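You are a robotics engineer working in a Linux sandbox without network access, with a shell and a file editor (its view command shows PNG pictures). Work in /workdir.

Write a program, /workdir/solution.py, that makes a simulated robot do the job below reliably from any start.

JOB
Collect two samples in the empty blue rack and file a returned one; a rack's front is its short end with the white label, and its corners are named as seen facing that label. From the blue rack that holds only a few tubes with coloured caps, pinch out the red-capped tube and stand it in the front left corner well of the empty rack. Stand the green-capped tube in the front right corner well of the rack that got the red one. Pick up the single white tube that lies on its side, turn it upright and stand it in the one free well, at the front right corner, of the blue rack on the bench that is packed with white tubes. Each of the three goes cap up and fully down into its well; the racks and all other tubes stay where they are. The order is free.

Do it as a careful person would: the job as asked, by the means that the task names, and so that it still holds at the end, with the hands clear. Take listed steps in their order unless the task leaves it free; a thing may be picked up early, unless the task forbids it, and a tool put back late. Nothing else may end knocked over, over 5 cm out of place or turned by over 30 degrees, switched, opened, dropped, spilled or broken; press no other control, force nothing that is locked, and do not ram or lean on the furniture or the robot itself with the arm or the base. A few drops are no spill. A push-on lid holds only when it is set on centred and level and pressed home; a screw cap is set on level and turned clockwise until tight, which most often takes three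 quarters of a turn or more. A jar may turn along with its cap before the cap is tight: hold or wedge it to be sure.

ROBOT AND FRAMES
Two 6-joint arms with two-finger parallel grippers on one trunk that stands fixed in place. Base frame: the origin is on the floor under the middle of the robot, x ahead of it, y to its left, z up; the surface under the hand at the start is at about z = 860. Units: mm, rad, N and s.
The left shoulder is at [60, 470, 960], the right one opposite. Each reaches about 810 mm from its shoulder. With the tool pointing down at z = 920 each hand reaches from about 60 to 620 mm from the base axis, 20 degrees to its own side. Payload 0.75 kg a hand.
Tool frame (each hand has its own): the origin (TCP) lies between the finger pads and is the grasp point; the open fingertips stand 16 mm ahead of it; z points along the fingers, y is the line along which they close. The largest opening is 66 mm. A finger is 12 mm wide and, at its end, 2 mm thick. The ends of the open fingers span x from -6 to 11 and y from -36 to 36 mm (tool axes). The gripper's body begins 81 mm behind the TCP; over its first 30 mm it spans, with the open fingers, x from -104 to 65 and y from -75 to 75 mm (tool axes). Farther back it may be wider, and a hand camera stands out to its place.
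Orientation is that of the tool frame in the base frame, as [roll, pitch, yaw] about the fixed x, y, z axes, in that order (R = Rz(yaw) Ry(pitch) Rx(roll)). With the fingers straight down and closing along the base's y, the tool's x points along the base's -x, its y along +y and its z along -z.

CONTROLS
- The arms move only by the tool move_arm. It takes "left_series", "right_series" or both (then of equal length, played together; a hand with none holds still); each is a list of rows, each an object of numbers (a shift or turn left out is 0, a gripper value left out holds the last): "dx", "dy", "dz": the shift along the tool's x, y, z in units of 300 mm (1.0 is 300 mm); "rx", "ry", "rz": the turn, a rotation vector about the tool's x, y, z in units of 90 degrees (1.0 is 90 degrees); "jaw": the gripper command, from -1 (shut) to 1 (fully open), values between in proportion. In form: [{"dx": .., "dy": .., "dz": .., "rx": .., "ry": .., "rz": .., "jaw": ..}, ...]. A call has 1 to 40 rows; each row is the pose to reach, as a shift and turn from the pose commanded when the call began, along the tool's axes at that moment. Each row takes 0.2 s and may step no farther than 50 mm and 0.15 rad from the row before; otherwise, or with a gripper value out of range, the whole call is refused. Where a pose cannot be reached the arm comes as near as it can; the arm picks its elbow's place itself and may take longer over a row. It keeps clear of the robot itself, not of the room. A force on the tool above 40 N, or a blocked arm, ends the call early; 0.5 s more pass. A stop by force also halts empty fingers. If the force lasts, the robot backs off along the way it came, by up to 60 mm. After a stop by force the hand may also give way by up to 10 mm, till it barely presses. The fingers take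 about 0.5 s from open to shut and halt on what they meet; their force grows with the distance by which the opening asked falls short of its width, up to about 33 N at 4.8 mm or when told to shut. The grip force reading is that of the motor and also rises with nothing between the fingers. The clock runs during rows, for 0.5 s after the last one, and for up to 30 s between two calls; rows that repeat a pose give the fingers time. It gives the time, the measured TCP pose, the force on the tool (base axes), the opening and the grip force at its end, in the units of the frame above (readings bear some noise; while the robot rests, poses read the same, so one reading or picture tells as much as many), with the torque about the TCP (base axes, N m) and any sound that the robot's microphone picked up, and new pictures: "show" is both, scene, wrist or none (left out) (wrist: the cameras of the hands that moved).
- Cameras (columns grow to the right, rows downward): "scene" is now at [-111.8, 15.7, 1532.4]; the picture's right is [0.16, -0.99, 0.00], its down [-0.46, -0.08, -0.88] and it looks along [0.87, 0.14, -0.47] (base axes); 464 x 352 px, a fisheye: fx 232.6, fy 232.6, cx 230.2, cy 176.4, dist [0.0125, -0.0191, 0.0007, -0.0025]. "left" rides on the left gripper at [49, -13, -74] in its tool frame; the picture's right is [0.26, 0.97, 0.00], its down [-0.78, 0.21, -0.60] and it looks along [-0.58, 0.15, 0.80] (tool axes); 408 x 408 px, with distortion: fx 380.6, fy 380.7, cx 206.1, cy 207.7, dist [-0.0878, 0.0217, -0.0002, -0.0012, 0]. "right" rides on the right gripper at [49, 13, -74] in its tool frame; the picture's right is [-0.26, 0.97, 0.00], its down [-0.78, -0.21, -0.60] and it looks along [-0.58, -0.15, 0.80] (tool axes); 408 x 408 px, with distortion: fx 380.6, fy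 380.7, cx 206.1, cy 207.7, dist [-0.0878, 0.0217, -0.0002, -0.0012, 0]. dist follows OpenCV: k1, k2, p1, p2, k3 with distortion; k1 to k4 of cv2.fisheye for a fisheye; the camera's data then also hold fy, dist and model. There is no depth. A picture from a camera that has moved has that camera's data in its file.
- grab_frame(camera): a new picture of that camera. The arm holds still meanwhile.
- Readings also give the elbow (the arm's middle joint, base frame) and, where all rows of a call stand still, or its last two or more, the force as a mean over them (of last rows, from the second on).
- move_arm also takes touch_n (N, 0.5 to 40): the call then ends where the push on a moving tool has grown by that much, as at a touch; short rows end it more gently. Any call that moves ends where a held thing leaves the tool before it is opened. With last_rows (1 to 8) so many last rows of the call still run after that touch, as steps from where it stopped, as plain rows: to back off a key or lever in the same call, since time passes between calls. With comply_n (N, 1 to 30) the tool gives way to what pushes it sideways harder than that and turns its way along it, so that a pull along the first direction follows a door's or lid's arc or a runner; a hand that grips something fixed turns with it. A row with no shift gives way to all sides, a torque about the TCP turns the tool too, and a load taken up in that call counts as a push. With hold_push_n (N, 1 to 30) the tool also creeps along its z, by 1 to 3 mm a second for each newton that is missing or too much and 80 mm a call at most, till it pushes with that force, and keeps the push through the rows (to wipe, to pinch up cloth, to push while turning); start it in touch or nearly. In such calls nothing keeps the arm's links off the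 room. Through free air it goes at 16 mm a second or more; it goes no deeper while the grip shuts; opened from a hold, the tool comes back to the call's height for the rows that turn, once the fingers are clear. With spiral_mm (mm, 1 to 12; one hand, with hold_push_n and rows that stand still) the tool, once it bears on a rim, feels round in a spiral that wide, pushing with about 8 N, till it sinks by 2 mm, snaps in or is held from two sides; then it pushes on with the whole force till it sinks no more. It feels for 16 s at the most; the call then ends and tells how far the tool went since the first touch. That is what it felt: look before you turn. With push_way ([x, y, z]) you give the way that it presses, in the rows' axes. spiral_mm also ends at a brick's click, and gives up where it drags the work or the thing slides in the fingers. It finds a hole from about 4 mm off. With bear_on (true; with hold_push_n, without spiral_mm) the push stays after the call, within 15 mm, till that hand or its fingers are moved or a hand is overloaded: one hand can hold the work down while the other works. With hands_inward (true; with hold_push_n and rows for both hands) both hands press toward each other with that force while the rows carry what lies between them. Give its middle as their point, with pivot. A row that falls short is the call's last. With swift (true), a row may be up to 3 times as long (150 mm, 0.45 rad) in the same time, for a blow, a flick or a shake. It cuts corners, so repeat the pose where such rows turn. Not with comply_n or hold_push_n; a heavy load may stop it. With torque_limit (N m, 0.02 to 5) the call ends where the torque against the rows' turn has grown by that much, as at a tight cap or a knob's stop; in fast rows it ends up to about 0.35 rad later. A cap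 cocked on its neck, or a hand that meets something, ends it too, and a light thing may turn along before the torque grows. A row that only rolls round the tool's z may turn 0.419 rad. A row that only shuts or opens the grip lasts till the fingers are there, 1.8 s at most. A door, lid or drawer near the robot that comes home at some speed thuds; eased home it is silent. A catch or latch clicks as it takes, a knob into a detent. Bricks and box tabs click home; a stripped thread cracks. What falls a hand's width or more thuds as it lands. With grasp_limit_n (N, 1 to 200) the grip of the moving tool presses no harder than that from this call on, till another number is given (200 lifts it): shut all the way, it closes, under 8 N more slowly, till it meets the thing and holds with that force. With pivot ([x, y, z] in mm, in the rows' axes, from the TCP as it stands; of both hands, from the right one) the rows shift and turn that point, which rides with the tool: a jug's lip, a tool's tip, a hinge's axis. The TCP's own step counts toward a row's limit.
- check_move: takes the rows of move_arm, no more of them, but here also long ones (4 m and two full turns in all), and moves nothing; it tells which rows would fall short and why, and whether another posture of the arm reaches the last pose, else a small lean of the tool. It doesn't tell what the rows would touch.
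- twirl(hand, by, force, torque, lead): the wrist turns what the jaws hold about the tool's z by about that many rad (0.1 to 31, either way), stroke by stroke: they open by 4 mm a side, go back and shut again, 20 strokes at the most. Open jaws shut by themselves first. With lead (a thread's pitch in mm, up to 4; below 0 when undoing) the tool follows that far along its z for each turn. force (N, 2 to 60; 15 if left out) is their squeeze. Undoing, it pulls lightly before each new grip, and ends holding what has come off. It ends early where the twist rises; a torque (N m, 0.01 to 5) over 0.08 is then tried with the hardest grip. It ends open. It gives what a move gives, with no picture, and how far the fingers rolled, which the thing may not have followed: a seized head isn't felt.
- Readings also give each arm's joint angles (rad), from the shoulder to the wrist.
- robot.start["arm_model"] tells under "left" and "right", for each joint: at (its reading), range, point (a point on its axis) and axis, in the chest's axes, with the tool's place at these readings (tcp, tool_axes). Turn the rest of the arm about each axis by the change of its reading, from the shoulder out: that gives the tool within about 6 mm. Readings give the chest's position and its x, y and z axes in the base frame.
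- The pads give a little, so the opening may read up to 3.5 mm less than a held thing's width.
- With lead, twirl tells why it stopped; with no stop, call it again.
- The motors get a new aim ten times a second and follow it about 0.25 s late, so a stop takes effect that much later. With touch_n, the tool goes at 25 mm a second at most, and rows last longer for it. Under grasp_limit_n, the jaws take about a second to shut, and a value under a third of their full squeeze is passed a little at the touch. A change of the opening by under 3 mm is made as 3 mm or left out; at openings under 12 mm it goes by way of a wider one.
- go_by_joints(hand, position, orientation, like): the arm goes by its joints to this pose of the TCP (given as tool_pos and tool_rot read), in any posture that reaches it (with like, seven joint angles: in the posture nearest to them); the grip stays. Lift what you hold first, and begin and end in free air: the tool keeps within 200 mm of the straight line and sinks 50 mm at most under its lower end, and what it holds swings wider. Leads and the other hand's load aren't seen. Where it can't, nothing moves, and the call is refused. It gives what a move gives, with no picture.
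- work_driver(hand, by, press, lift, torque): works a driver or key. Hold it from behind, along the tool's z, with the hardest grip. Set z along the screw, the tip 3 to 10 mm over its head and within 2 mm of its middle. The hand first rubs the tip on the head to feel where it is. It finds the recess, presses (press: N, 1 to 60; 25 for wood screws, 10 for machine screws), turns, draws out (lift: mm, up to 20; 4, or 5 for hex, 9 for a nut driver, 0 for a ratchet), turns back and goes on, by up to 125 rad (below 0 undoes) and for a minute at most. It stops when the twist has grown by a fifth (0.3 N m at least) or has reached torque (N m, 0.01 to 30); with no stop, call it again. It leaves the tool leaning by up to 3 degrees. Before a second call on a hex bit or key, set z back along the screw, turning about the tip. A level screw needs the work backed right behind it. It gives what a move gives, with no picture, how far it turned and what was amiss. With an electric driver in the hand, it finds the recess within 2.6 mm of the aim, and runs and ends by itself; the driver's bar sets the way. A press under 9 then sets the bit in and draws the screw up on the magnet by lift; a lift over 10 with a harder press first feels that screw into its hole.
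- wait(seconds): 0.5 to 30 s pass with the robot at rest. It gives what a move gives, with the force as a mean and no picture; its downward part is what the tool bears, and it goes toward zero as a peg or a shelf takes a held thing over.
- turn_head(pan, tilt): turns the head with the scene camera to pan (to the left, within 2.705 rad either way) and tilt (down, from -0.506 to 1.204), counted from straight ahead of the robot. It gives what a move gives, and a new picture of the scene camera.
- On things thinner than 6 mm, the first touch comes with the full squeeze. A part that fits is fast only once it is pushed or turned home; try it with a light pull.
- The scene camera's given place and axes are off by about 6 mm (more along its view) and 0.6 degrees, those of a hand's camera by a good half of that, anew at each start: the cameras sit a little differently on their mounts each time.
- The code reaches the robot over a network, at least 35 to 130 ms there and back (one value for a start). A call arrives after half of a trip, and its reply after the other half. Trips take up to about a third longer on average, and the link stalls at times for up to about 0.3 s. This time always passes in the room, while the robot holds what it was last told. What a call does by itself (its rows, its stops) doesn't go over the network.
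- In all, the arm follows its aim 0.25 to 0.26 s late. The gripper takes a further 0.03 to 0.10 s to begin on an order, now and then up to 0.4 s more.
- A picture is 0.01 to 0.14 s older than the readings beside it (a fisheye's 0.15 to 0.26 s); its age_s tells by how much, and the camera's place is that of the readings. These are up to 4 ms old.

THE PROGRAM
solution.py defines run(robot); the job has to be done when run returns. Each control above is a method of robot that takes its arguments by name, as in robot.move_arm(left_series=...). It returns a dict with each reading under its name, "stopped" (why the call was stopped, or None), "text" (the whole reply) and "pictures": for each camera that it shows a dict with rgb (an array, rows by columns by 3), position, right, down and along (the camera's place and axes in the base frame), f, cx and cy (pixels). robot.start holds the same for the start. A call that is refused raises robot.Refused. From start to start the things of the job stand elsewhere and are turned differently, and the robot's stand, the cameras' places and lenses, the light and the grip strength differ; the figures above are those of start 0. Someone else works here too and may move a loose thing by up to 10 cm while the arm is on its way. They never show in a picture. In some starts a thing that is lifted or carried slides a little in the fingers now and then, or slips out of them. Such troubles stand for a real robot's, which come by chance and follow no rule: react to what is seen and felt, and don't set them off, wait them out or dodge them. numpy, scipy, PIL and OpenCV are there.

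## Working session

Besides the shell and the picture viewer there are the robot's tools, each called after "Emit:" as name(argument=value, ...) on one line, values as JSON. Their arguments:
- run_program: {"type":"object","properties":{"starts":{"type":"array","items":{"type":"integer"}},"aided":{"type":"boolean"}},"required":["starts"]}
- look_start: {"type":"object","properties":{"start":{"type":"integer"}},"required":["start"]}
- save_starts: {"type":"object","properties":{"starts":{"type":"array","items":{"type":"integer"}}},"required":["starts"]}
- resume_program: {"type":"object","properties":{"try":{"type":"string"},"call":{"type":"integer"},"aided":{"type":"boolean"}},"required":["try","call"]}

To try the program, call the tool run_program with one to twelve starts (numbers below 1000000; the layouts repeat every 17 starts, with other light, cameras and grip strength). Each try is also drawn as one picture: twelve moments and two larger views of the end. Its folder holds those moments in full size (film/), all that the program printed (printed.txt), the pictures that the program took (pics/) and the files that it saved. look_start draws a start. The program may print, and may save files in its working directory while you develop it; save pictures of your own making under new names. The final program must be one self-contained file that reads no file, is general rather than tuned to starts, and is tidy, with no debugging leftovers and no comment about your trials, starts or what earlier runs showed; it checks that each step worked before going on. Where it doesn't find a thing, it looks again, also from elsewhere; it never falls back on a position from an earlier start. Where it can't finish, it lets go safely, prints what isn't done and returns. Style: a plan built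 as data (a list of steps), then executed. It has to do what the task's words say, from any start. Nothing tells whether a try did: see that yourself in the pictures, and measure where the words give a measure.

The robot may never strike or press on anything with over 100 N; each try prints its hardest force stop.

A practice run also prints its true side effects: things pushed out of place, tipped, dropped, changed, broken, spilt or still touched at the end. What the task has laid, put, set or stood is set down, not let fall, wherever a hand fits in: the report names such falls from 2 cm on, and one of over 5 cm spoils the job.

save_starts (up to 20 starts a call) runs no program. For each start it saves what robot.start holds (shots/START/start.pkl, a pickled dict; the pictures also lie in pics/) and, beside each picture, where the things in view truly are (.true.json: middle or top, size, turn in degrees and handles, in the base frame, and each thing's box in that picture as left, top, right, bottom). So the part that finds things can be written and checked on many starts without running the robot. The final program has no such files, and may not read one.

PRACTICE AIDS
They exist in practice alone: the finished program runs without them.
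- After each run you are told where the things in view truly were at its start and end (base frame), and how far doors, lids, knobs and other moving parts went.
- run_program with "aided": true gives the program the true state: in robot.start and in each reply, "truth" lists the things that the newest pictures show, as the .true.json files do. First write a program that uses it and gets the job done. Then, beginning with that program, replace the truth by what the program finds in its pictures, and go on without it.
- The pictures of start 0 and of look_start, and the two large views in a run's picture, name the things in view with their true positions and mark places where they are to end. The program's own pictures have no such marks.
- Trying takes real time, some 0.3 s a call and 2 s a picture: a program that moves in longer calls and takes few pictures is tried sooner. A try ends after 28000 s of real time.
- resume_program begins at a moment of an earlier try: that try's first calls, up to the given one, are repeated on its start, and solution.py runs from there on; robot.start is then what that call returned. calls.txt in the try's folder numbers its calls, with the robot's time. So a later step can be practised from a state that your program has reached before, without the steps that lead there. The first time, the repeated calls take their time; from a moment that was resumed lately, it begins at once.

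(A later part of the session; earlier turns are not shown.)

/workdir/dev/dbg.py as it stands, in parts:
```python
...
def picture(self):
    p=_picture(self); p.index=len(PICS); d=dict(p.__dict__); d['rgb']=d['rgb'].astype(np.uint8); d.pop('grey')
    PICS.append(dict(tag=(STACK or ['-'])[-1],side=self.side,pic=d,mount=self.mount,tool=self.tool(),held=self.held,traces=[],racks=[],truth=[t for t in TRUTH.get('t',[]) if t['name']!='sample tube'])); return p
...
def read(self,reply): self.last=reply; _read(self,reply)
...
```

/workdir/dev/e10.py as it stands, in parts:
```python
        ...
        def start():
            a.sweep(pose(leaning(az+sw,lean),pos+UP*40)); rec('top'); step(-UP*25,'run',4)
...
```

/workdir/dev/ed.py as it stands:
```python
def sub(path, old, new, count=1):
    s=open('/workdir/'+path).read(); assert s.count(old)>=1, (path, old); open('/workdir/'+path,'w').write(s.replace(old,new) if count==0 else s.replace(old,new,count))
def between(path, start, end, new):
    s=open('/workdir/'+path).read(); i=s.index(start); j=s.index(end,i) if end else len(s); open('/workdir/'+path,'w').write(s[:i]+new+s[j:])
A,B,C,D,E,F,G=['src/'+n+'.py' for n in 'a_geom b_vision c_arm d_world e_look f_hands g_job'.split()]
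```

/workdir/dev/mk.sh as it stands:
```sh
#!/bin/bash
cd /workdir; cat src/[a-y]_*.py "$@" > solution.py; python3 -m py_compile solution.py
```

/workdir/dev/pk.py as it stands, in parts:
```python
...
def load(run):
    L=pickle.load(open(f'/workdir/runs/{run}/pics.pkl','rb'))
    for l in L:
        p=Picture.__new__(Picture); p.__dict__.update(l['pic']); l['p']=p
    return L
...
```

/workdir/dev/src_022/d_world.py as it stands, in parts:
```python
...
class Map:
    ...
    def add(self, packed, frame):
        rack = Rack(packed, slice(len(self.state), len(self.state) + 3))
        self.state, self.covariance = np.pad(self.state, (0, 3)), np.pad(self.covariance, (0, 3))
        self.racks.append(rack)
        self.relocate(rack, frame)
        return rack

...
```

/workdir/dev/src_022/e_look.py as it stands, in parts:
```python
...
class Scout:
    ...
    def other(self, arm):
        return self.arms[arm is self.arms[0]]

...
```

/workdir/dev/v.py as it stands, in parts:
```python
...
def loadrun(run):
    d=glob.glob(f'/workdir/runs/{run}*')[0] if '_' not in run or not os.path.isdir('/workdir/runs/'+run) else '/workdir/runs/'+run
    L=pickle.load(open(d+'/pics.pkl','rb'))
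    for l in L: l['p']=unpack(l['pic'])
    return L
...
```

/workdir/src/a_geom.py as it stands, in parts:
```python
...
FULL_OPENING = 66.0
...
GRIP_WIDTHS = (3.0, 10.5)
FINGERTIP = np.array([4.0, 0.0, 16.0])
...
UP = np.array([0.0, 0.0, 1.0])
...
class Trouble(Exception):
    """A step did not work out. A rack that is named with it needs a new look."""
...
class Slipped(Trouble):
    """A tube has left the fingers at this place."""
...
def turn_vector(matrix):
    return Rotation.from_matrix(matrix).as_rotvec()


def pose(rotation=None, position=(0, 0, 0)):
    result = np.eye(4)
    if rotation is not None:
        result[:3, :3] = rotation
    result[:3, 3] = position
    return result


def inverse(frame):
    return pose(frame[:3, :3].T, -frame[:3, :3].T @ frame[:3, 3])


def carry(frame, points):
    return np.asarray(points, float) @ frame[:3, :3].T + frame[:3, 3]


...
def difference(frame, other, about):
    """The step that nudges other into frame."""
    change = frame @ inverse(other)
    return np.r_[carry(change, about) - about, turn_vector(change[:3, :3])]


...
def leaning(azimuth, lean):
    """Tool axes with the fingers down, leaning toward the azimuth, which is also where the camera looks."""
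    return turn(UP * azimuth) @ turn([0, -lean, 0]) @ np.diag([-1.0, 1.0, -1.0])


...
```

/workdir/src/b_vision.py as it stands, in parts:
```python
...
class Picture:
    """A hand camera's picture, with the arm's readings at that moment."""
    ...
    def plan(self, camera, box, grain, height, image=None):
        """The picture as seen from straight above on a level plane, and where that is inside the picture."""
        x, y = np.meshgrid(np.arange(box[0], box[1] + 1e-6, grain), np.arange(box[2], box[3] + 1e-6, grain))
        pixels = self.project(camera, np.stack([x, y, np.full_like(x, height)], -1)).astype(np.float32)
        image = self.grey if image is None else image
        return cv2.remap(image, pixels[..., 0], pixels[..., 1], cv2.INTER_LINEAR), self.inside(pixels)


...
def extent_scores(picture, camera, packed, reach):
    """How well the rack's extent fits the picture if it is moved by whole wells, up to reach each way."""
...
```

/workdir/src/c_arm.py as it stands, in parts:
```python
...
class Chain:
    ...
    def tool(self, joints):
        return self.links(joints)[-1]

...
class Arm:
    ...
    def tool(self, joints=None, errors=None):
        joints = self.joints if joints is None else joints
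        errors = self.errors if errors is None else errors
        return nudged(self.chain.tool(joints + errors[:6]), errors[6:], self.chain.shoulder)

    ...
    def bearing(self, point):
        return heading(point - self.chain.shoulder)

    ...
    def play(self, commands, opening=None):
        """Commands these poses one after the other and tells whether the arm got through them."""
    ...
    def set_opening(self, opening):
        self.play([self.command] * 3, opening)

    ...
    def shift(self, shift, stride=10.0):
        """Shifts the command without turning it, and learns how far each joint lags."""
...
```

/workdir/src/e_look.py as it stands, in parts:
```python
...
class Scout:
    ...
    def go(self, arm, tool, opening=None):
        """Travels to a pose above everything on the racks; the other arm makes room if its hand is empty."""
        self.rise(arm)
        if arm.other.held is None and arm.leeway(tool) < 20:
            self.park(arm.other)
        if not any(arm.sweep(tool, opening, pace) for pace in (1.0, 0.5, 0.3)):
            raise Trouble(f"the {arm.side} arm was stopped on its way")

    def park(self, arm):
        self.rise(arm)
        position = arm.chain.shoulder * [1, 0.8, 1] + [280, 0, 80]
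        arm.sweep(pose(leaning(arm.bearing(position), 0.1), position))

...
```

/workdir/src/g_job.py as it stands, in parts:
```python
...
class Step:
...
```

Emit:
run_program(starts=[2,4,6], aided=true)

```text
start 2: the program ran to its end; ended at 307 s after 202 calls; force stops 3, the hardest at 57 N; side effects: empty rack was pushed out of place; picture: runs/024_start2/film.png
truly, at the start (base frame, mm): empty rack well a1 top [396.0, 6.0, 862.0], turned 113.0 degrees; green capped tube middle [470.0, -31.0, 881.0], turned -90.0 degrees; empty rack well h1 top [371.0, 63.0, 862.0], turned 113.0 degrees; stray tube middle [360.0, 179.0, 864.0], turned -90.0 degrees; full rack well h1 top [320.0, -201.0, 862.0], turned -90.0 degrees; sample tube middle [321.0, -139.0, 883.0], turned 135.0 degrees; sample tube middle [321.0, -148.0, 883.0], turned 90.0 degrees; sample tube middle [330.0, -138.0, 883.0], turned 180.0 degrees; sample tube middle [320.0, -157.0, 883.0], turned 0.0 degrees; sample tube middle [329.0, -148.0, 883.0], turned 45.0 degrees; sample tube middle [338.0, -138.0, 883.0], turned -90.0 degrees; sample tube middle [321.0, -166.0, 883.0], turned 135.0 degrees; sample tube middle [329.0, -157.0, 883.0], turned 45.0 degrees; sample tube middle [338.0, -147.0, 883.0], turned -45.0 degrees; sample tube middle [330.0, -166.0, 883.0], turned 135.0 degrees; sample tube middle [320.0, -175.0, 883.0], turned 0.0 degrees
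truly, at the end (base frame, mm): red capped tube middle [339.0, 176.0, 864.0], turned -146.0 degrees; empty rack well a1 top [320.0, 287.0, 862.0], turned -79.0 degrees; green capped tube middle [471.0, -32.0, 881.0], turned -90.0 degrees; empty rack well h1 top [332.0, 225.0, 862.0], turned -79.0 degrees; full rack well h1 top [320.0, -201.0, 862.0], turned -90.0 degrees; empty tube rack middle [375.0, 265.0, 872.0], turned -79.0 degrees; sample tube middle [411.0, -201.0, 883.0], turned -135.0 degrees; sample tube middle [419.0, -201.0, 883.0], turned -45.0 degrees; sample tube middle [410.0, -192.0, 883.0], turned -45.0 degrees; sample tube middle [420.0, -192.0, 883.0], turned 180.0 degrees; sample tube middle [410.0, -184.0, 883.0], turned 90.0 degrees; sample tube middle [419.0, -183.0, 883.0], turned 0.0 degrees; sample tube middle [410.0, -175.0, 883.0], turned 0.0 degrees; sample tube middle [419.0, -174.0, 883.0], turned -90.0 degrees; full rack middle [370.0, -170.0, 872.0], turned -90.0 degrees; sample tube middle [410.0, -165.0, 883.0], turned -45.0 degrees
truly, parts that move: scan key slides from 0 (shut) to 2 (open) mm: -0 at the start, -0 to -0 on the way, -0 at the end; clear key slides from 0 (shut) to 2 (open) mm: -0 at the start, -0 to -0 on the way, -0 at the end; scanner hood turns from 0 (shut) to 100 (open) degrees: -0 at the start, -0 to -0 on the way, -0 at the end; covers drawer slides from 0 (shut) to 380 (open) mm: 0 at the start, 0 to 0 on the way, 0 at the end; picker guard slides from 0 (shut) to 300 (open) mm: 0 at the start, 0 to 0 on the way, 0 at the end
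Not done: x (the right arm was stopped on its way).

start 4: the program ran to its end; ended at 422 s after 262 calls; force stops 0; side effects: vial red is still touched; vial red/cap is still touched; picture: runs/024_start4/film.png
truly, at the start (base frame, mm): red capped tube middle [470.0, -19.0, 881.0], turned -90.0 degrees; empty rack well a1 top [396.0, -63.0, 862.0], turned 114.0 degrees; empty rack well h1 top [371.0, -5.0, 862.0], turned 114.0 degrees; stray tube middle [360.0, 129.0, 864.0], turned -90.0 degrees; full rack well h1 top [320.0, -252.0, 862.0], turned -90.0 degrees; sample tube middle [365.0, -207.0, 883.0], turned -135.0 degrees; sample tube middle [374.0, -207.0, 883.0], turned 180.0 degrees; sample tube middle [365.0, -216.0, 883.0], turned 90.0 degrees; sample tube middle [374.0, -216.0, 883.0], turned -135.0 degrees; sample tube middle [365.0, -198.0, 883.0], turned -90.0 degrees; sample tube middle [356.0, -207.0, 883.0], turned -45.0 degrees; sample tube middle [374.0, -198.0, 883.0], turned -45.0 degrees; sample tube middle [356.0, -216.0, 883.0], turned -135.0 degrees; sample tube middle [356.0, -198.0, 883.0], turned -90.0 degrees; sample tube middle [383.0, -207.0, 883.0], turned 180.0 degrees; sample tube middle [365.0, -225.0, 883.0], turned -45.0 degrees
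truly, at the end (base frame, mm): red capped tube middle [334.0, -380.0, 1013.0], turned -113.0 degrees; empty rack well a1 top [396.0, -63.0, 862.0], turned 114.0 degrees; green capped tube middle [470.0, -82.0, 881.0], turned -90.0 degrees; empty rack well h1 top [371.0, -5.0, 862.0], turned 114.0 degrees; full rack well h1 top [320.0, -252.0, 862.0], turned -90.0 degrees; tube cap middle [342.0, -378.0, 1032.0], turned -113.0 degrees; empty tube rack middle [338.0, -54.0, 872.0], turned 114.0 degrees; tube cap middle [470.0, -54.0, 902.0], turned -90.0 degrees; sample tube middle [338.0, -252.0, 883.0], turned -90.0 degrees; sample tube middle [347.0, -252.0, 883.0], turned 0.0 degrees; sample tube middle [356.0, -252.0, 883.0], turned -45.0 degrees; sample tube middle [365.0, -252.0, 883.0], turned 180.0 degrees; sample tube middle [374.0, -252.0, 883.0], turned 90.0 degrees; yellow capped tube middle [470.0, -54.0, 881.0], turned -90.0 degrees; sample tube middle [383.0, -252.0, 883.0], turned 90.0 degrees; sample tube middle [392.0, -252.0, 883.0], turned 0.0 degrees
truly, parts that move: scan key slides from 0 (shut) to 2 (open) mm: -0 at the start, -0 to -0 on the way, -0 at the end; scanner hood turns from 0 (shut) to 100 (open) degrees: -0 at the start, -0 to -0 on the way, -0 at the end; clear key slides from 0 (shut) to 2 (open) mm: -0 at the start, -0 to -0 on the way, -0 at the end; covers drawer slides from 0 (shut) to 380 (open) mm: 0 at the start, 0 to 0 on the way, 0 at the end; picker guard slides from 0 (shut) to 300 (open) mm: 0 at the start, 0 to 0 on the way, 0 at the end
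TIME CAP

start 6: the program ran to its end; ended at 272 s after 170 calls; force stops 3, the hardest at 61 N; side effects: empty rack was pushed out of place; stray tube was dragged, not carried; picture: runs/024_start6/film.png
truly, at the start (base frame, mm): red capped tube middle [470.0, 82.0, 881.0], turned -90.0 degrees; empty rack well a1 top [390.0, 15.0, 862.0], turned 108.0 degrees; green capped tube middle [470.0, 19.0, 881.0], turned -90.0 degrees; empty rack well h1 top [371.0, 75.0, 862.0], turned 108.0 degrees; stray tube middle [360.0, 229.0, 864.0], turned -90.0 degrees; full rack well h1 top [320.0, -151.0, 862.0], turned -90.0 degrees; sample tube middle [330.0, -134.0, 883.0], turned 135.0 degrees; sample tube middle [339.0, -133.0, 883.0], turned 180.0 degrees; sample tube middle [330.0, -125.0, 883.0], turned 135.0 degrees; sample tube middle [338.0, -124.0, 883.0], turned -90.0 degrees; sample tube middle [330.0, -142.0, 883.0], turned 180.0 degrees; sample tube middle [321.0, -133.0, 883.0], turned 180.0 degrees; sample tube middle [338.0, -142.0, 883.0], turned -45.0 degrees; sample tube middle [320.0, -125.0, 883.0], turned 0.0 degrees; sample tube middle [348.0, -133.0, 883.0], turned -90.0 degrees; sample tube middle [320.0, -143.0, 883.0], turned 0.0 degrees
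truly, at the end (base frame, mm): red capped tube middle [337.0, 180.0, 864.0], turned -119.0 degrees; empty rack well a1 top [245.0, 399.0, 862.0], turned -63.0 degrees; green capped tube middle [470.0, 17.0, 881.0], turned -89.0 degrees; empty rack well h1 top [273.0, 343.0, 862.0], turned -63.0 degrees; full rack well h1 top [320.0, -151.0, 862.0], turned -90.0 degrees; empty tube rack middle [303.0, 393.0, 872.0], turned -63.0 degrees; tube cap middle [355.0, 169.0, 864.0], turned -119.0 degrees; sample tube middle [420.0, -142.0, 883.0], turned 180.0 degrees; sample tube middle [419.0, -133.0, 883.0], turned 0.0 degrees; sample tube middle [419.0, -124.0, 883.0], turned -90.0 degrees; full rack middle [370.0, -120.0, 872.0], turned -90.0 degrees; sample tube middle [419.0, -115.0, 883.0], turned -90.0 degrees; scanner hood middle [621.0, 500.0, 973.0], turned to -0.0 degrees (shut 0.0, open 100.0); tube reader middle [600.0, 290.0, 891.0], turned -90.0 degrees; sample tube middle [411.0, -107.0, 883.0], turned 135.0 degrees; sample tube middle [419.0, -107.0, 883.0], turned 45.0 degrees
truly, parts that move: clear key slides from 0 (shut) to 2 (open) mm: -0 at the start, -0 to -0 on the way, -0 at the end; scanner hood turns from 0 (shut) to 100 (open) degrees: -0 at the start, -0 to -0 on the way, -0 at the end; covers drawer slides from 0 (shut) to 380 (open) mm: 0 at the start, 0 to 0 on the way, 0 at the end; picker guard slides from 0 (shut) to 300 (open) mm: 0 at the start, 0 to 10.8 on the way, 10.7 at the end; scan key slides from 0 (shut) to 2 (open) mm: -0 at the start, -0 to -0 on the way, -0 at the end
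Not done: x (the right arm was stopped on its way).
```

```bash
cd /workdir; for s in 2 6; do echo == $s; grep -h 'PROBE\|SPIRAL\|after\|resync\|TROUBLE\|LAG\|STOPPED' runs/024_start$s/log.txt | sed 's/  */ /g; s/(pic[0-9]*,pic/(/' | cut -c1-330 | head -24; done; echo == 4;  grep -h 'PROBE\|TROUBLE' runs/024_start4/log.txt | sed 's/  */ /g' | cut -c1-200 | head -5
```

```text
== 2
 110.3 #80 PROBE above (27) q [1.0, 0.54] seen [-0.1 0.8 0.3] axis [ 0.6 0.2 100. ] held [-0.3 0.9 0.4] true [0. 0. 1.] yaw -159
 112.1 #84 PROBE rim (29) q [0.89, 0.74] seen [ 0.9 0.7 -0.1] axis [ 2.4 -1.4 100. ] held [ 1.7 0.1 -0.3] true [0.7 0.7 0. ] yaw -159
 129.2 #85 SPIRAL 
 129.2 #85 after [ 1.5 -2.3 -1.2] F [-12.9, 9.4, 7.6]
 129.2 #87 PROBE spiral (31) q [0.89, 0.83] seen [ 6.2 2.5 -0.2] axis [ -0.7 -0.5 100. ] held [ 6.2 2.1 -1.8] true [5.6 2.9 0. ] yaw -159
 134.5 #91 resync [-1.6 1.8 -8.3]
 149.5 #111 PROBE above (38) q [0.94, 0.83] seen [0.5 2.2 0.7] axis [ 0.3 -0.2 100. ] held [0.2 1.8 1.5] true [0.7 2.1 1. ] yaw -159
 151.6 #115 PROBE rim (40) q [0.94, 0.74] seen [ 1.2 2. -1.1] axis [ 2.7 -2. 99.9] held [2.3 0.6 0.2] true [2.1 2.2 0. ] yaw -159
 162.2 #116 STOPPED stopped in row 3 (left hand): it sank and bears again, or is held from two sides; the commanded pose is now the measured one | time_s: 162.2 left_tool_pos: [384.0, 14.5, 910.4] left_tool_rot: [-3.093, 0.525, 1.619] left_wrist_force: [3.5, -3.6, 1.1] left_mean force: [1.57, -1.66, 10.67] left_wrist_torque: [0.
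 162.2 #116 SPIRAL 
 162.2 #116 after [ -6. -6.9 -22.2] F [3.5, -3.6, 1.1]
 162.2 #117 PROBE spiral the rack has been moved
 169.2 #122 resync [-2. 1.6 -8.8]
 177.9 #126 TROUBLE the rack is not where it was
 286.7 #187 STOPPED stopped in row 5 (right hand): the force on the tool passed its limit at 40 N (the readings are from after the stop); the commanded pose is now the measured one | time_s: 286.7 left_tool_pos: [331.2, 383.8, 1039.0] left_tool_rot: [-3.136, 0.068, 2.869] left_wrist_force: [1.8, 0.1, 1.7] left_wrist_torque: [0.0
 287.7 #188 STOPPED stopped in row 3 (right hand): the force on the tool passed its limit at 57 N (the readings are from after the stop); the commanded pose is now the measured one | time_s: 287.7 left_tool_pos: [331.1, 383.7, 1038.9] left_tool_rot: [-3.136, 0.068, 2.869] left_wrist_force: [1.7, -0.4, 2.1] left_wrist_torque: [0.
 288.9 #189 STOPPED stopped in row 3 (right hand): the force on the tool passed its limit at 45 N (the readings are from after the stop); the commanded pose is now the measured one | time_s: 288.9 left_tool_pos: [331.1, 383.8, 1038.9] left_tool_rot: [-3.136, 0.068, 2.869] left_wrist_force: [1.6, 0.6, 0.6] left_wrist_torque: [0.0
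== 6
 114.8 #79 PROBE above (27) q [0.97, 0.69] seen [-1.5 -1.1 2.3] axis [ -2.6 1. 100. ] held [-2.1 -0.7 2.8] true [-2. -0.9 3. ] yaw -159
 117.3 #83 PROBE rim (29) q [0.94, 0.57] seen [ 0.2 -1.4 -0.3] axis [ 1.3 -0.3 100. ] held [ 1.3 -1.5 0.2] true [ 0.2 -1.4 0. ] yaw -159
 126.4 #84 STOPPED stopped in row 3 (left hand): it sank and bears again, or is held from two sides; the commanded pose is now the measured one | time_s: 126.4 left_tool_pos: [386.3, 13.8, 909.6] left_tool_rot: [3.08, 0.391, 1.66] left_wrist_force: [4.3, -6.4, 2.5] left_mean force: [2.75, -2.72, 10.65] left_wrist_torque: [0.3, 0
 126.4 #84 SPIRAL 
 126.4 #84 after [ 7. -2.6 -23. ] F [4.3, -6.4, 2.5]
 126.4 #86 PROBE spiral (31) q [0.63, 0.71] seen [ 4. -3.2 -19.4] axis [-15.5 9.7 98.3] held [ 2.3 -0.9 -22.9] true [ 0.8 -0.6 -22. ] yaw -158
 133.9 #91 resync [-1.5 2.4 -8.1]
 137.0 #94 TROUBLE the rack is not where it was
 251.5 #155 STOPPED stopped in row 6 (right hand): the force on the tool passed its limit at 47 N (the readings are from after the stop); the commanded pose is now the measured one | time_s: 251.5 left_tool_pos: [334.1, 386.2, 1038.6] left_tool_rot: [3.089, 0.078, 2.761] left_wrist_force: [1.2, 0.3, 1.5] left_wrist_torque: [0.08
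 252.6 #156 STOPPED stopped in row 3 (right hand): the force on the tool passed its limit at 61 N (the readings are from after the stop); the commanded pose is now the measured one | time_s: 252.6 left_tool_pos: [334.1, 386.2, 1038.6] left_tool_rot: [3.089, 0.078, 2.761] left_wrist_force: [0.5, -1.4, 2.0] left_wrist_torque: [0.0
 253.8 #157 STOPPED stopped in row 3 (right hand): the force on the tool passed its limit at 44 N (the readings are from after the stop); the commanded pose is now the measured one | time_s: 253.8 left_tool_pos: [334.1, 386.2, 1038.6] left_tool_rot: [3.089, 0.078, 2.761] left_wrist_force: [1.1, -1.3, 1.0] left_wrist_torque: [0.0
== 4
 121.4 #73 TROUBLE the rack has been moved
 153.4 #88 TROUBLE the rack has been moved
 189.6 #112 TROUBLE the rack has been moved
 226.2 #137 TROUBLE the rack has been moved
 263.2 #162 TROUBLE the rack has been moved
```

```bash
cd /workdir && for s in 2 6; do echo == $s; grep -h 'PROBE\|descend\|track_rack\|creep\|TRUTH' runs/024_start$s/log.txt | sed 's/  */ /g; s/(pic[0-9]*,pic/(/' | sed -n '/34:/,$p' | cut -c1-150 | head -$((s==2?22:20)); done; ls runs/024_start6/film
```

```text
== 2
 107.7 #73 descend 34:0.4,-1.8,0.7 28:-0.6,-2.3,-0.7 23:-0.5,-0.9,0.3 17:0.1,-0.2,0.3 12:1.1,0.2,0.1 Fz7 
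 110.3 #78 descend 8:0.4,-1.0,0.2 5:-0.7,-1.4,0.4 2:-0.6,-0.8,-0.6 Fz7 
 110.3 #80 PROBE above (27) q [1.0, 0.54] seen [-0.1 0.8 0.3] axis [ 0.6 0.2 100. ] held [-0.3 0.9 0.4] true [0. 0. 1.] yaw -159
 112.1 #82 descend -2:0.4,-1.3,3.1 -2:1.7,-1.8,3.0 Fz12 BLOCKED
 112.1 #84 PROBE rim (29) q [0.89, 0.74] seen [ 0.9 0.7 -0.1] axis [ 2.4 -1.4 100. ] held [ 1.7 0.1 -0.3] true [0.7 0.7 0. ] yaw -159
 112.1 #85 TRUTH empty rack well a1 [396. 6. 862.] -> [391. 7. 862.]
 112.1 #85 TRUTH empty rack well h1 [371. 63. 862.] -> [366. 65. 862.]
 112.1 #85 TRUTH empty tube rack [338. 15. 872.] -> [333. 16. 872.]
 129.2 #86 track_rack S(pic30 n77 m0.0) [-3.8 -3.7 0.1 -0.2 1.8 -5.6]
 129.2 #87 track_rack S(pic31 n11 m0.0) [-3.4 -4.1 0. -2.1 1.2 -4.4]
 129.2 #87 PROBE spiral (31) q [0.89, 0.83] seen [ 6.2 2.5 -0.2] axis [ -0.7 -0.5 100. ] held [ 6.2 2.1 -1.8] true [5.6 2.9 0. ] yaw -159
 130.8 #88 creep z890.6 [ 1.8 1.1 -7.1] F [-16. 14. 0.]
 137.5 #96 track_rack S(pic34 n68 m0.0) [-0.5 1.1 0.4 1.7 -0.9 2.1]
 146.7 #104 descend 34:-3.4,-1.7,-4.9 28:-3.0,-0.5,1.3 23:-1.6,0.1,2.4 23:-1.0,0.5,-0.2 17:1.4,0.3,0.6 12:0.6,0.4,0.1 Fz6 
 149.5 #109 descend 8:0.4,0.4,0.7 5:0.4,0.4,1.3 2:-0.2,0.2,0.3 Fz7 
 149.5 #111 PROBE above (38) q [0.94, 0.83] seen [0.5 2.2 0.7] axis [ 0.3 -0.2 100. ] held [0.2 1.8 1.5] true [0.7 2.1 1. ] yaw -159
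 151.6 #113 descend -2:1.0,-0.5,3.4 -2:2.5,-1.2,3.2 Fz11 BLOCKED
 151.6 #115 PROBE rim (40) q [0.94, 0.74] seen [ 1.2 2. -1.1] axis [ 2.7 -2. 99.9] held [2.3 0.6 0.2] true [2.1 2.2 0. ] yaw -159
 151.6 #116 TRUTH empty rack well a1 [391. 7. 862.] -> [384. 9. 862.]
 151.6 #116 TRUTH empty rack well h1 [366. 65. 862.] -> [358. 66. 862.]
 151.6 #116 TRUTH empty tube rack [333. 16. 872.] -> [326. 17. 872.]
 162.2 #117 track_rack S(pic41 n70 m0.0) [-4.6 2.5 0.1 1. -0.3 -9.4]
== 6
 111.7 #72 descend 34:0.3,-1.1,-0.0 28:-0.2,0.6,0.4 23:0.7,0.7,0.0 17:0.2,-0.4,-0.1 12:0.1,-0.2,-0.7 Fz8 
 114.8 #77 descend 8:0.8,0.0,-0.5 5:0.6,0.1,0.7 2:0.5,0.2,0.5 Fz6 
 114.8 #79 PROBE above (27) q [0.97, 0.69] seen [-1.5 -1.1 2.3] axis [ -2.6 1. 100. ] held [-2.1 -0.7 2.8] true [-2. -0.9 3. ] yaw -159
 117.3 #81 descend -2:2.7,-0.3,2.2 -2:3.8,-0.5,2.2 Fz13 BLOCKED
 117.3 #83 PROBE rim (29) q [0.94, 0.57] seen [ 0.2 -1.4 -0.3] axis [ 1.3 -0.3 100. ] held [ 1.3 -1.5 0.2] true [ 0.2 -1.4 0. ] yaw -159
 117.3 #84 TRUTH empty rack well h1 [371. 75. 862.] -> [371. 73. 865.]
 126.4 #85 track_rack S(pic30 n72 m0.0) [ 2.2 -0.9 -1.7 2. 30. 16.1]
 126.4 #86 track_rack S(pic31 n17 m0.0) [ 2. -0.6 -1.2 2.6 19.3 14.8]
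 126.4 #86 PROBE spiral (31) q [0.63, 0.71] seen [ 4. -3.2 -19.4] axis [-15.5 9.7 98.3] held [ 2.3 -0.9 -22.9] true [ 0.8 -0.6 -22. ] yaw -158
 126.4 #87 TRUTH red capped tube [389. 12. 882.] -> [386. 13. 881.]
 126.4 #87 TRUTH empty rack well a1 [390. 15. 862.] -> [386. 14. 862.]
 126.4 #87 TRUTH empty rack well h1 [371. 73. 865.] -> [368. 74. 862.]
 126.4 #87 TRUTH empty tube rack [333. 30. 872.] -> [330. 29. 872.]
 128.1 #87 creep z870.0 [-1.3 1. -8.6] F [ 14. -16. -2.]
 128.1 #88 TRUTH empty rack well a1 [386. 14. 862.] -> [384. 17. 875.]
 128.1 #88 TRUTH empty rack well h1 [368. 74. 862.] -> [365. 77. 876.]
 128.1 #88 TRUTH empty tube rack [330. 29. 872.] -> [327. 32. 884.]
 130.2 #88 creep z878.0 [-4.1 4.7 -3.5] F [ -1. 1. -11.]
 130.2 #89 TRUTH empty rack well a1 [384. 17. 875.] -> [388. 13. 889.]
 130.2 #89 TRUTH empty rack well h1 [365. 77. 876.] -> [370. 73. 889.]
00_0s.png
01_19s.png
02_39s.png
03_60s.png
04_81s.png
05_98s.png
06_109s.png
07_134s.png
08_163s.png
09_197s.png
10_235s.png
11_272s.png
```

View /workdir/runs/024_start6/film.png

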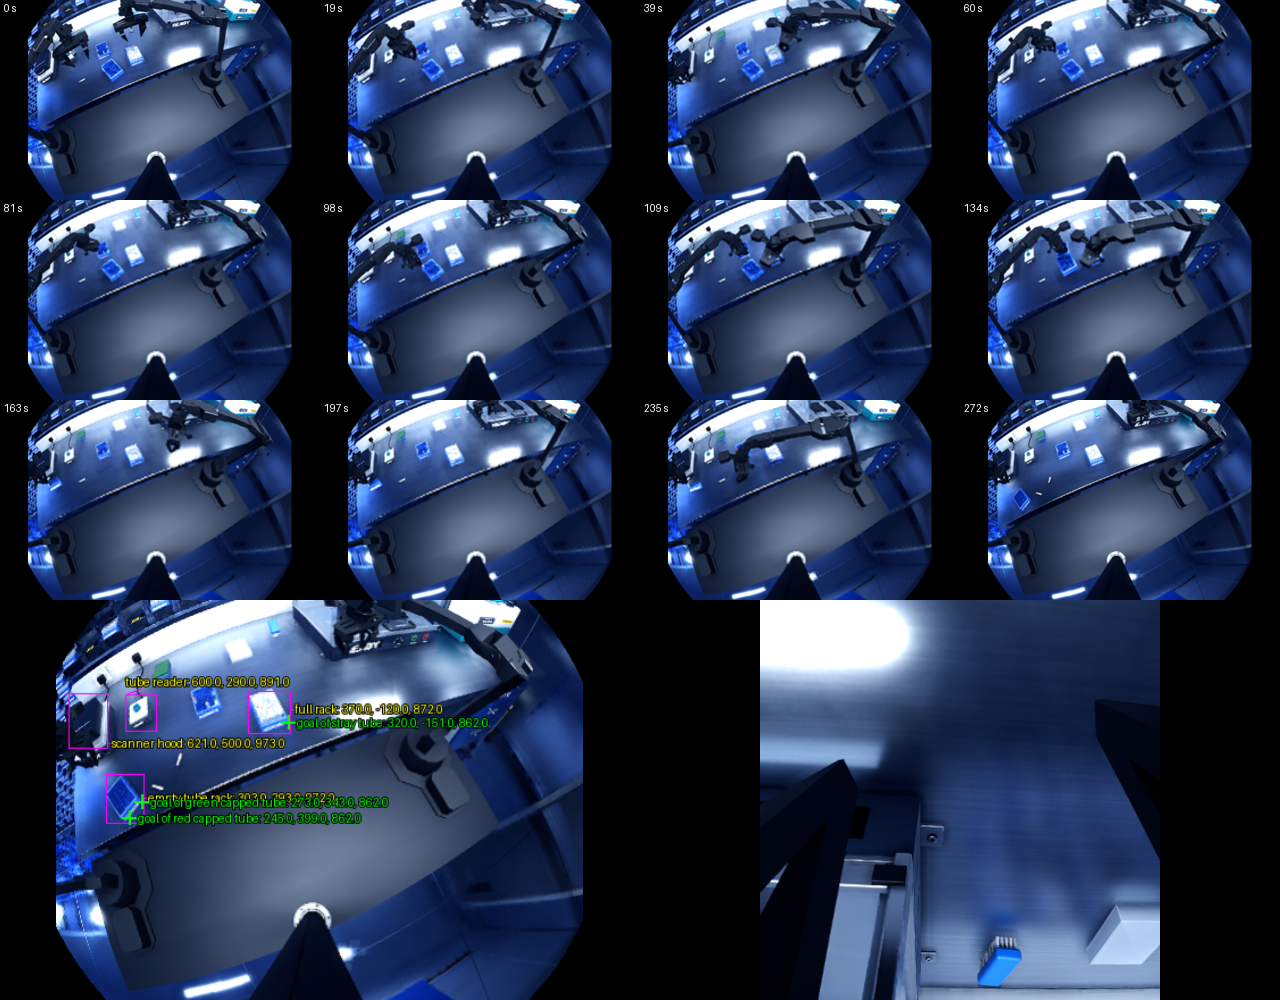

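```bash
cd /workdir
cat > dev/e14.py <<'E'

def experiment(job):
    robot=job.arms[0].robot
    for arm in job.arms:
        print(arm.side,'given',np.array2string(arm.given_mount[:3,3],precision=2))
        for k,(x,y,sw,lean) in enumerate([(380,200,0,0.1),(400,40,0.5,0.5),(380,20,-0.5,0.4)]):
            p=np.array([x,y*np.sign(arm.chain.shoulder[1]),960.]); job.go(arm,pose(leaning(arm.bearing(p)+sw,lean),p))
            arm.shift(-UP*8); arm.shift(-UP*4); r0=arm.reading.copy(); out=[]
            d=lambda: np.array2string(difference(arm.reading,r0,r0[:3,3])*[1,1,1,1e3,1e3,1e3],precision=1)
            arm.picture(); out.append('pic '+d())
            arm.read(robot.wait(seconds=0.5)); out.append('wait '+d())
            arm.picture(); out.append('pic '+d())
            arm.read(robot.wait(seconds=10)); out.append('wait10 '+d())
            arm.play([arm.command]); out.append('still '+d())
            print(' '.join(out).replace('  ',' '))
        job.park(arm)
PLAN=[Step('x',experiment)]
E
dev/mk.sh dev/dbg.py dev/e14.py; python3 - <<'E'
import pickle,json
s=pickle.load(open('/workdir/shots/6/start.pkl','rb')); p=s['pictures']['left']; print({k:v for k,v in p.items() if k!='rgb'}, s['left_tool_pos'],s['left_tool_rot'])
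seen=set()
import glob
for f in sorted(glob.glob('/workdir/shots/6/pics/*.true.json')):
    for t in json.load(open(f))['things']:
        if t['name'] not in seen and 'tube' not in t['name'].split()[-1]: seen.add(t['name']); print(t['name'],t.get('centre'),t.get('size'),t.get('yaw'))
E
```

```text
{'position': array([ 212.7,  113. , 1182.9]), 'right': array([-0.2559,  0.9666,  0.0107]), 'down': array([0.7795, 0.1999, 0.5937]), 'along': array([ 0.5717,  0.1603, -0.8046]), 'f': 380.6, 'cx': 206.1, 'cy': 207.7, 'fy': 380.7, 'dist': array([-0.0878,  0.0217, -0.0002, -0.0012,  0.    ]), 'model': 'radial', 'age_s': 0.018} [261.7, 124.9, 1110.1] [3.131, -0.007, 3.142]
empty rack well a1 None [8.0, 8.0] 108.0
empty rack well h1 None [8.0, 8.0] 108.0
full rack well h1 None [8.0, 8.0] -90.0
```

Emit:
run_program(starts=[6], aided=true)

```text
start 6: the program ran to its end; ended at 110 s after 50 calls; force stops 0; side effects: none; picture: runs/025_start6/film.png
truly, at the start (base frame, mm): red capped tube middle [470.0, 82.0, 881.0], turned -90.0 degrees; empty rack well a1 top [390.0, 15.0, 862.0], turned 108.0 degrees; green capped tube middle [470.0, 19.0, 881.0], turned -90.0 degrees; empty rack well h1 top [371.0, 75.0, 862.0], turned 108.0 degrees; stray tube middle [360.0, 229.0, 864.0], turned -90.0 degrees; full rack well h1 top [320.0, -151.0, 862.0], turned -90.0 degrees; sample tube middle [330.0, -134.0, 883.0], turned 135.0 degrees; sample tube middle [339.0, -133.0, 883.0], turned 180.0 degrees; sample tube middle [330.0, -125.0, 883.0], turned 135.0 degrees; sample tube middle [338.0, -124.0, 883.0], turned -90.0 degrees; sample tube middle [330.0, -142.0, 883.0], turned 180.0 degrees; sample tube middle [321.0, -133.0, 883.0], turned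 180.0 degrees; sample tube middle [338.0, -142.0, 883.0], turned -45.0 degrees; sample tube middle [320.0, -125.0, 883.0], turned 0.0 degrees; sample tube middle [348.0, -133.0, 883.0], turned -90.0 degrees; sample tube middle [320.0, -143.0, 883.0], turned 0.0 degrees
truly, at the end (base frame, mm): empty rack well a1 top [390.0, 15.0, 862.0], turned 108.0 degrees; green capped tube middle [470.0, 19.0, 881.0], turned -90.0 degrees; empty rack well h1 top [371.0, 75.0, 862.0], turned 108.0 degrees; full rack well h1 top [320.0, -151.0, 862.0], turned -90.0 degrees; sample tube middle [338.0, -151.0, 883.0], turned -90.0 degrees; sample tube middle [347.0, -152.0, 883.0], turned 0.0 degrees; sample tube middle [329.0, -151.0, 883.0], turned -45.0 degrees; sample tube middle [356.0, -151.0, 883.0], turned -45.0 degrees; sample tube middle [366.0, -151.0, 883.0], turned 180.0 degrees; sample tube middle [375.0, -152.0, 883.0], turned 90.0 degrees; sample tube middle [384.0, -152.0, 883.0], turned 90.0 degrees; sample tube middle [392.0, -152.0, 883.0], turned 0.0 degrees; sample tube middle [402.0, -152.0, 883.0], turned 90.0 degrees; sample tube middle [338.0, -142.0, 883.0], turned -45.0 degrees; sample tube middle [347.0, -143.0, 883.0], turned 0.0 degrees; sample tube middle [356.0, -142.0, 883.0], turned -90.0 degrees
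left given [ 49.51 -11.11 -72.58]
pic [-1.2 0.3 0.1 0.3 -1.3 0.8] wait [-0.2 0.2 -0.5 0.  0.  0. ] pic [-1.4 0.5 -0.4 1. -0.5 0.9] wait10 [-0.4 0.7 -2.9 3.2 3.8 0. ] still [-0.4 0.7 -3.  3.2 3.8 0. ]
pic [-1.3 0.4 0.4 1.3 -0.1 1.8] wait [-0.1 0.1 -0.7 1.6 1.5 0.5] pic [-1.4 0.6 -0.1 2.3 0.5 1.6] wait10 [-0.8 0.8 -4.  7.1 5.7 -1.5] still [-0.8 0.9 -4.2 8.7 5. -0.6]
pic [-2.3 1.4 0.2 -0.7 -0.4 1.2] wait [ 0.  0.3 -0.8 -0.2 2.  1.1] pic [-2.3 1.7 -0.4 0.1 0.4 1.3] wait10 [-0.3 1.1 -4.1 4.3 6.2 0.6] still [-0.3 1.1 -4.3 4.3 6.2 0.6]
right given [ 48.44  14.88 -74.14]
pic [ 1.4 0.1 -0.3 -1.6 0.6 0. ] wait [-0.1 -0.1 -0.2 0.  0.  0. ] pic [ 1.3 -0. -0.4 -1.7 0.7 -0. ] wait10 [-0.5 -0.7 -0.3 1.3 -1.5 -0. ] still [-0.5 -0.7 -0.3 1.3 -1.5 -0. ]
pic [ 2.5 1.5 -0.3 -2. -0.1 0.4] wait [ 0.  0.2 -1.4 -1.7 2.  1. ] pic [ 2.4 1.5 -1.6 -3.1 1.3 0.2] wait10 [-1.1 0.3 -4.2 -4.4 4.3 -0. ] still [-1.1 0.3 -4.4 -4.4 4.3 -0. ]
pic [ 1.3 0. -0.1 -0.9 0.6 0.9] wait [ 0.1 0.1 -0.5 -1.4 0.4 1.5] pic [ 1.2 0. -0.6 -1.6 0.9 1.2] wait10 [-0.5 -0.1 -3.3 -4.4 2.3 1.7] still [-0.5 -0.1 -3.5 -4.4 2.3 1.7]
All three tubes stand in their wells.
```

```bash
cd /workdir
cat > dev/x1.py <<'E'
exec(open('/workdir/dev/ed.py').read())
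between(C,'    def picture(self):','    def set_opening(','''    def move(self, rows, **options):
        """Plays rows of move_arm. Takes both arms' readings from the reply and checks that no tube was lost."""
        try:
            reply = self.robot.move_arm(**{f"{self.side}_series": rows}, **options)
        except self.robot.Refused as refusal:
            raise Trouble(f"a move was refused: {refusal}") from refusal
        for arm in (self, self.other):
            arm.read(reply)
        if reply["stopped"]:
            self.command = self.reading
        return reply

    def check_grips(self):
        for arm in (self, self.other):
            if arm.held is not None and arm.opening < GRIP_WIDTHS[0]:
                arm.held = None
                raise Slipped(carry(arm.tool(), FINGERTIP))

    def picture(self):
        reply = self.move([{}], show="wrist")
        self.check_grips()
        return Picture(reply["pictures"][self.side], self.joints, self.opening)

    def play(self, commands, opening=None):
        """Commands these poses one after the other and tells whether the arm got through them."""
        for first in range(0, len(commands), 40):
            rows, origin = [], self.command
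            for self.command in commands[first:first + 40]:
                step = inverse(origin) @ self.command
                values = np.r_[step[:3, 3] / 300, turn_vector(step[:3, :3]) / (np.pi / 2)].tolist()
                rows.append(dict(zip(("dx", "dy", "dz", "rx", "ry", "rz"), values)))
                if opening is not None:
                    rows[-1]["jaw"] = float(2 * opening / FULL_OPENING - 1)
            if self.move(rows)["stopped"]:
                return False
        return True

''')
between(C,'    def move(self, rows','    def set_opening(','''    def move(self, commands, opening=None, **options):
        """Commands these poses in one call. Takes both arms' readings from the reply and checks that no tube was lost."""
        rows = []
        for command in commands:
            step = inverse(self.command) @ command
            values = np.r_[step[:3, 3] / 300, turn_vector(step[:3, :3]) / (np.pi / 2)].tolist()
            rows.append(dict(zip(("dx", "dy", "dz", "rx", "ry", "rz"), values)))
            if opening is not None:
                rows[-1]["jaw"] = float(2 * opening / FULL_OPENING - 1)
        try:
            reply = self.robot.move_arm(**{f"{self.side}_series": rows}, **options)
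        except self.robot.Refused as refusal:
            raise Trouble(f"a move was refused: {refusal}") from refusal
        self.read(reply)
        self.other.read(reply)
        self.command = self.reading if reply["stopped"] else commands[-1]
        for arm in (self, self.other):
            if arm.held is not None and arm.opening < GRIP_WIDTHS[0]:
                arm.held = None
                raise Slipped(carry(arm.tool(), FINGERTIP))
        return reply

    def picture(self):
        reply = self.move([self.command], show="wrist")
        return Picture(reply["pictures"][self.side], self.joints, self.opening)

    def play(self, commands, opening=None):
        """Commands these poses one after the other and tells whether the arm got through them."""
        return not any(self.move(commands[first:first + 40], opening)["stopped"] for first in range(0, len(commands), 40))

''')
E
python3 dev/x1.py; cat > dev/t32.py <<'E'
import sys; sys.argv=sys.argv[:1]
exec(open('/workdir/dev/v.py').read())
for run in ['023_start6','023_start3','024_start6','023_start4']:
    L=loadrun(run); seen={}
    for l in L:
        for t in l['truth']:
            if 'tube' not in t['name'].split()[-1] and 'well' not in t['name'] and 'cap' not in t['name']: seen.setdefault(t['name'],t)
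    print(run,[(n,t.get('centre'),t.get('size')) for n,t in seen.items()])
L=loadrun('023_start4')
for i in (26,35,44):
    l=L[i]; r=l['racks'][-1]; s=extent_scores(l['p'],r['camera'],False,3); print(i,l['side'],r['marks'],s[3,3].round(1),s.max().round(1),np.unravel_index(s.argmax(),s.shape))
E
python3 dev/t32.py; python3 dev/v.py 023_start4 4 0.8 25,26,34,35
```

```text
023_start6 [('clear key', [551.0, 265.0, 881.0], None), ('tube reader', [600.0, 290.0, 891.0], [76.0, 96.0, 62.0]), ('full rack', [370.0, -120.0, 872.0], [86.0, 128.0, 25.0]), ('scanner hood', [621.0, 500.0, 973.0], None), ('rack scanner', [620.0, 500.0, 902.0], [150.0, 220.0, 85.0]), ('order rack', [520.0, 50.0, 872.0], [86.0, 128.0, 25.0]), ('covers drawer', [365.0, 350.0, 696.0], None), ('empty tube rack', [333.0, 30.0, 872.0], [86.0, 128.0, 25.0]), ('rack cover', [730.0, -120.0, 871.0], [79.0, 121.0, 23.0]), ('picker guard', [498.0, -650.0, 1128.0], None), ('frost brush', [800.0, -290.0, 877.0], [95.0, 36.0, 34.0]), ('tube reader cord', [796.0, 299.0, 867.0], None), ('window sponge', [800.0, 190.0, 876.0], None), ('scan key', [509.0, 448.0, 890.0], None)]
023_start3 [('clear key', [601.0, 215.0, 881.0], None), ('full rack', [420.0, -170.0, 872.0], [86.0, 128.0, 25.0]), ('tube reader', [650.0, 240.0, 891.0], [76.0, 96.0, 62.0]), ('scanner hood', [671.0, 450.0, 973.0], None), ('rack scanner', [670.0, 450.0, 902.0], [150.0, 220.0, 85.0]), ('covers drawer', [415.0, 300.0, 696.0], None), ('empty tube rack', [393.0, -2.0, 872.0], [86.0, 128.0, 25.0]), ('order rack', [570.0, 0.0, 872.0], [86.0, 128.0, 25.0])]
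024_start6 [('clear key', [551.0, 265.0, 881.0], None), ('tube reader', [600.0, 290.0, 891.0], [76.0, 96.0, 62.0]), ('full rack', [370.0, -120.0, 872.0], [86.0, 128.0, 25.0]), ('scanner hood', [621.0, 500.0, 973.0], None), ('rack scanner', [620.0, 500.0, 902.0], [150.0, 220.0, 85.0]), ('order rack', [520.0, 50.0, 872.0], [86.0, 128.0, 25.0]), ('covers drawer', [365.0, 350.0, 696.0], None), ('empty tube rack', [333.0, 30.0, 872.0], [86.0, 128.0, 25.0]), ('rack cover', [730.0, -120.0, 871.0], [79.0, 121.0, 23.0]), ('picker guard', [498.0, -650.0, 1128.0], None), ('frost brush', [800.0, -290.0, 877.0], [95.0, 36.0, 34.0]), ('tube reader cord', [796.0, 299.0, 867.0], None), ('window sponge', [800.0, 190.0, 876.0], None), ('scan key', [509.0, 448.0, 890.0], None)]
023_start4 [('scan key', [509.0, 348.0, 890.0], None), ('full rack', [370.0, -220.0, 872.0], [86.0, 128.0, 25.0]), ('empty tube rack', [338.0, -54.0, 872.0], [86.0, 128.0, 25.0]), ('scanner hood', [622.0, 400.0, 973.0], None), ('clear key', [551.0, 165.0, 881.0], None), ('rack scanner', [620.0, 400.0, 902.0], [150.0, 220.0, 85.0]), ('order rack', [520.0, -50.0, 872.0], [86.0, 128.0, 25.0]), ('tube reader', [600.0, 190.0, 891.0], [76.0, 96.0, 62.0]), ('rack cover', [730.0, -220.0, 871.0], [79.0, 121.0, 23.0]), ('covers drawer', [365.0, 250.0, 696.0], None), ('spare racks drawer', [358.0, 250.0, 513.0], None)]
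26 right 65 54.9 58.5 (np.int64(4), np.int64(3))
35 right 52 42.7 48.1 (np.int64(4), np.int64(3))
44 right 53 42.5 47.6 (np.int64(4), np.int64(3))
```

View /workdir/dev/m.png

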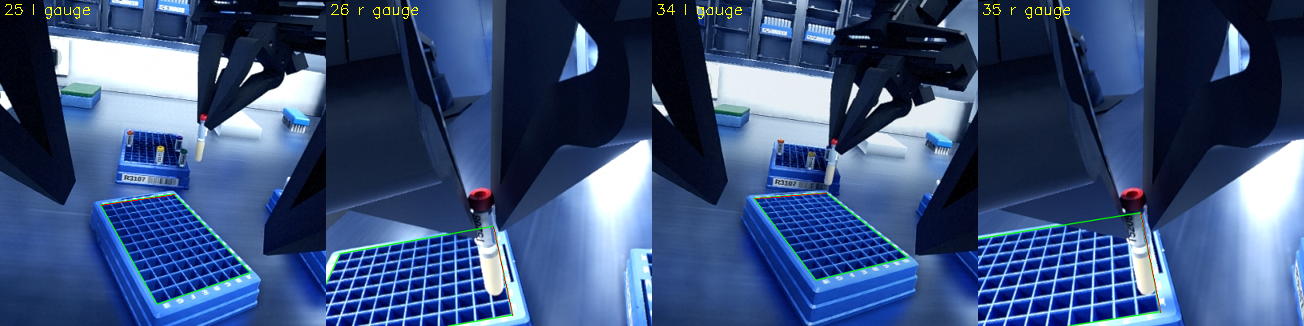

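```bash
cd /workdir && cat > dev/t33.py <<'E'
import sys; sys.argv=sys.argv[:1]
exec(open('/workdir/dev/v.py').read())
L=loadrun('024_start6')
box=(150,900,-700,700); acc=np.zeros((701,376,3)); w=np.zeros((701,376,1))
for l in L:
    p=l['p']; cam=l['tool']@l['mount']
    if cam[2,3]<1050: continue
    im,v=p.plan(cam,box,2.0,860.,p.rgb); x,y=np.meshgrid(np.arange(150,901,2.),np.arange(-700,701,2.))
    front=carry(inverse(cam),np.stack([x,y,860+0*x],-1))[...,2]>50
    d=np.hypot(x-cam[0,3],y-cam[1,3]); ww=(v&front&(im.max(2)>45))/(d+100)**4
    acc+=im*ww[...,None]; w+=ww[...,None]
im=(acc/(w+1e-30)).astype(np.uint8)[:,:,::-1]
im=np.ascontiguousarray(im.transpose(1,0,2)[::-1,::-1]); im=cv2.resize(im,None,fx=1.6,fy=1.6)
for y in range(-600,601,100): u=int((700-y)*.8); cv2.line(im,(u,0),(u,8),(0,255,255)); cv2.putText(im,str(y),(u-14,20),0,0.4,(0,255,255))
for x in range(200,900,100): v=int((900-x)*.8); cv2.line(im,(0,v),(8,v),(0,255,255)); cv2.putText(im,str(x),(10,v+4),0,0.4,(0,255,255))
cv2.imwrite('/workdir/dev/m.png',im)
print([(i,l['side'][0],l['tool'][:3,3].round().tolist()) for i,l in enumerate(L) if i>=len(L)-4])
E
python3 dev/t33.py; tail -12 runs/024_start6/log.txt | cut -c1-420 | grep -m2 -B3 STOPPED
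```

```text
[(58, 'r', [265.0, 99.0, 964.0]), (59, 'r', [315.0, 127.0, 967.0]), (60, 'r', [237.0, -451.0, 1062.0]), (61, 'r', [346.0, -442.0, 1061.0])]
 237.4 #151   TRUTH empty tube rack [353. 387. 943.] -> [303. 393. 872.]
 251.5 #155   STOPPED stopped in row 6 (right hand): the force on the tool passed its limit at 47 N (the readings are from after the stop); the commanded pose is now the measured one | time_s: 251.5 left_tool_pos: [334.1, 386.2, 1038.6] left_tool_rot: [3.089, 0.078, 2.761] left_wrist_force: [1.2, 0.3, 1.5] left_wrist_torque: [0.08, 0.23, -0.01] left_width: 7.0 left_gripper_force: 33.6 left_joint angles: [0.332, -0.28
 252.6 #156   STOPPED stopped in row 3 (right hand): the force on the tool passed its limit at 61 N (the readings are from after the stop); the commanded pose is now the measured one | time_s: 252.6 left_tool_pos: [334.1, 386.2, 1038.6] left_tool_rot: [3.089, 0.078, 2.761] left_wrist_force: [0.5, -1.4, 2.0] left_wrist_torque: [0.05, 0.25, 0.02] left_width: 7.0 left_gripper_force: 32.7 left_joint angles: [0.332, -0.28
```

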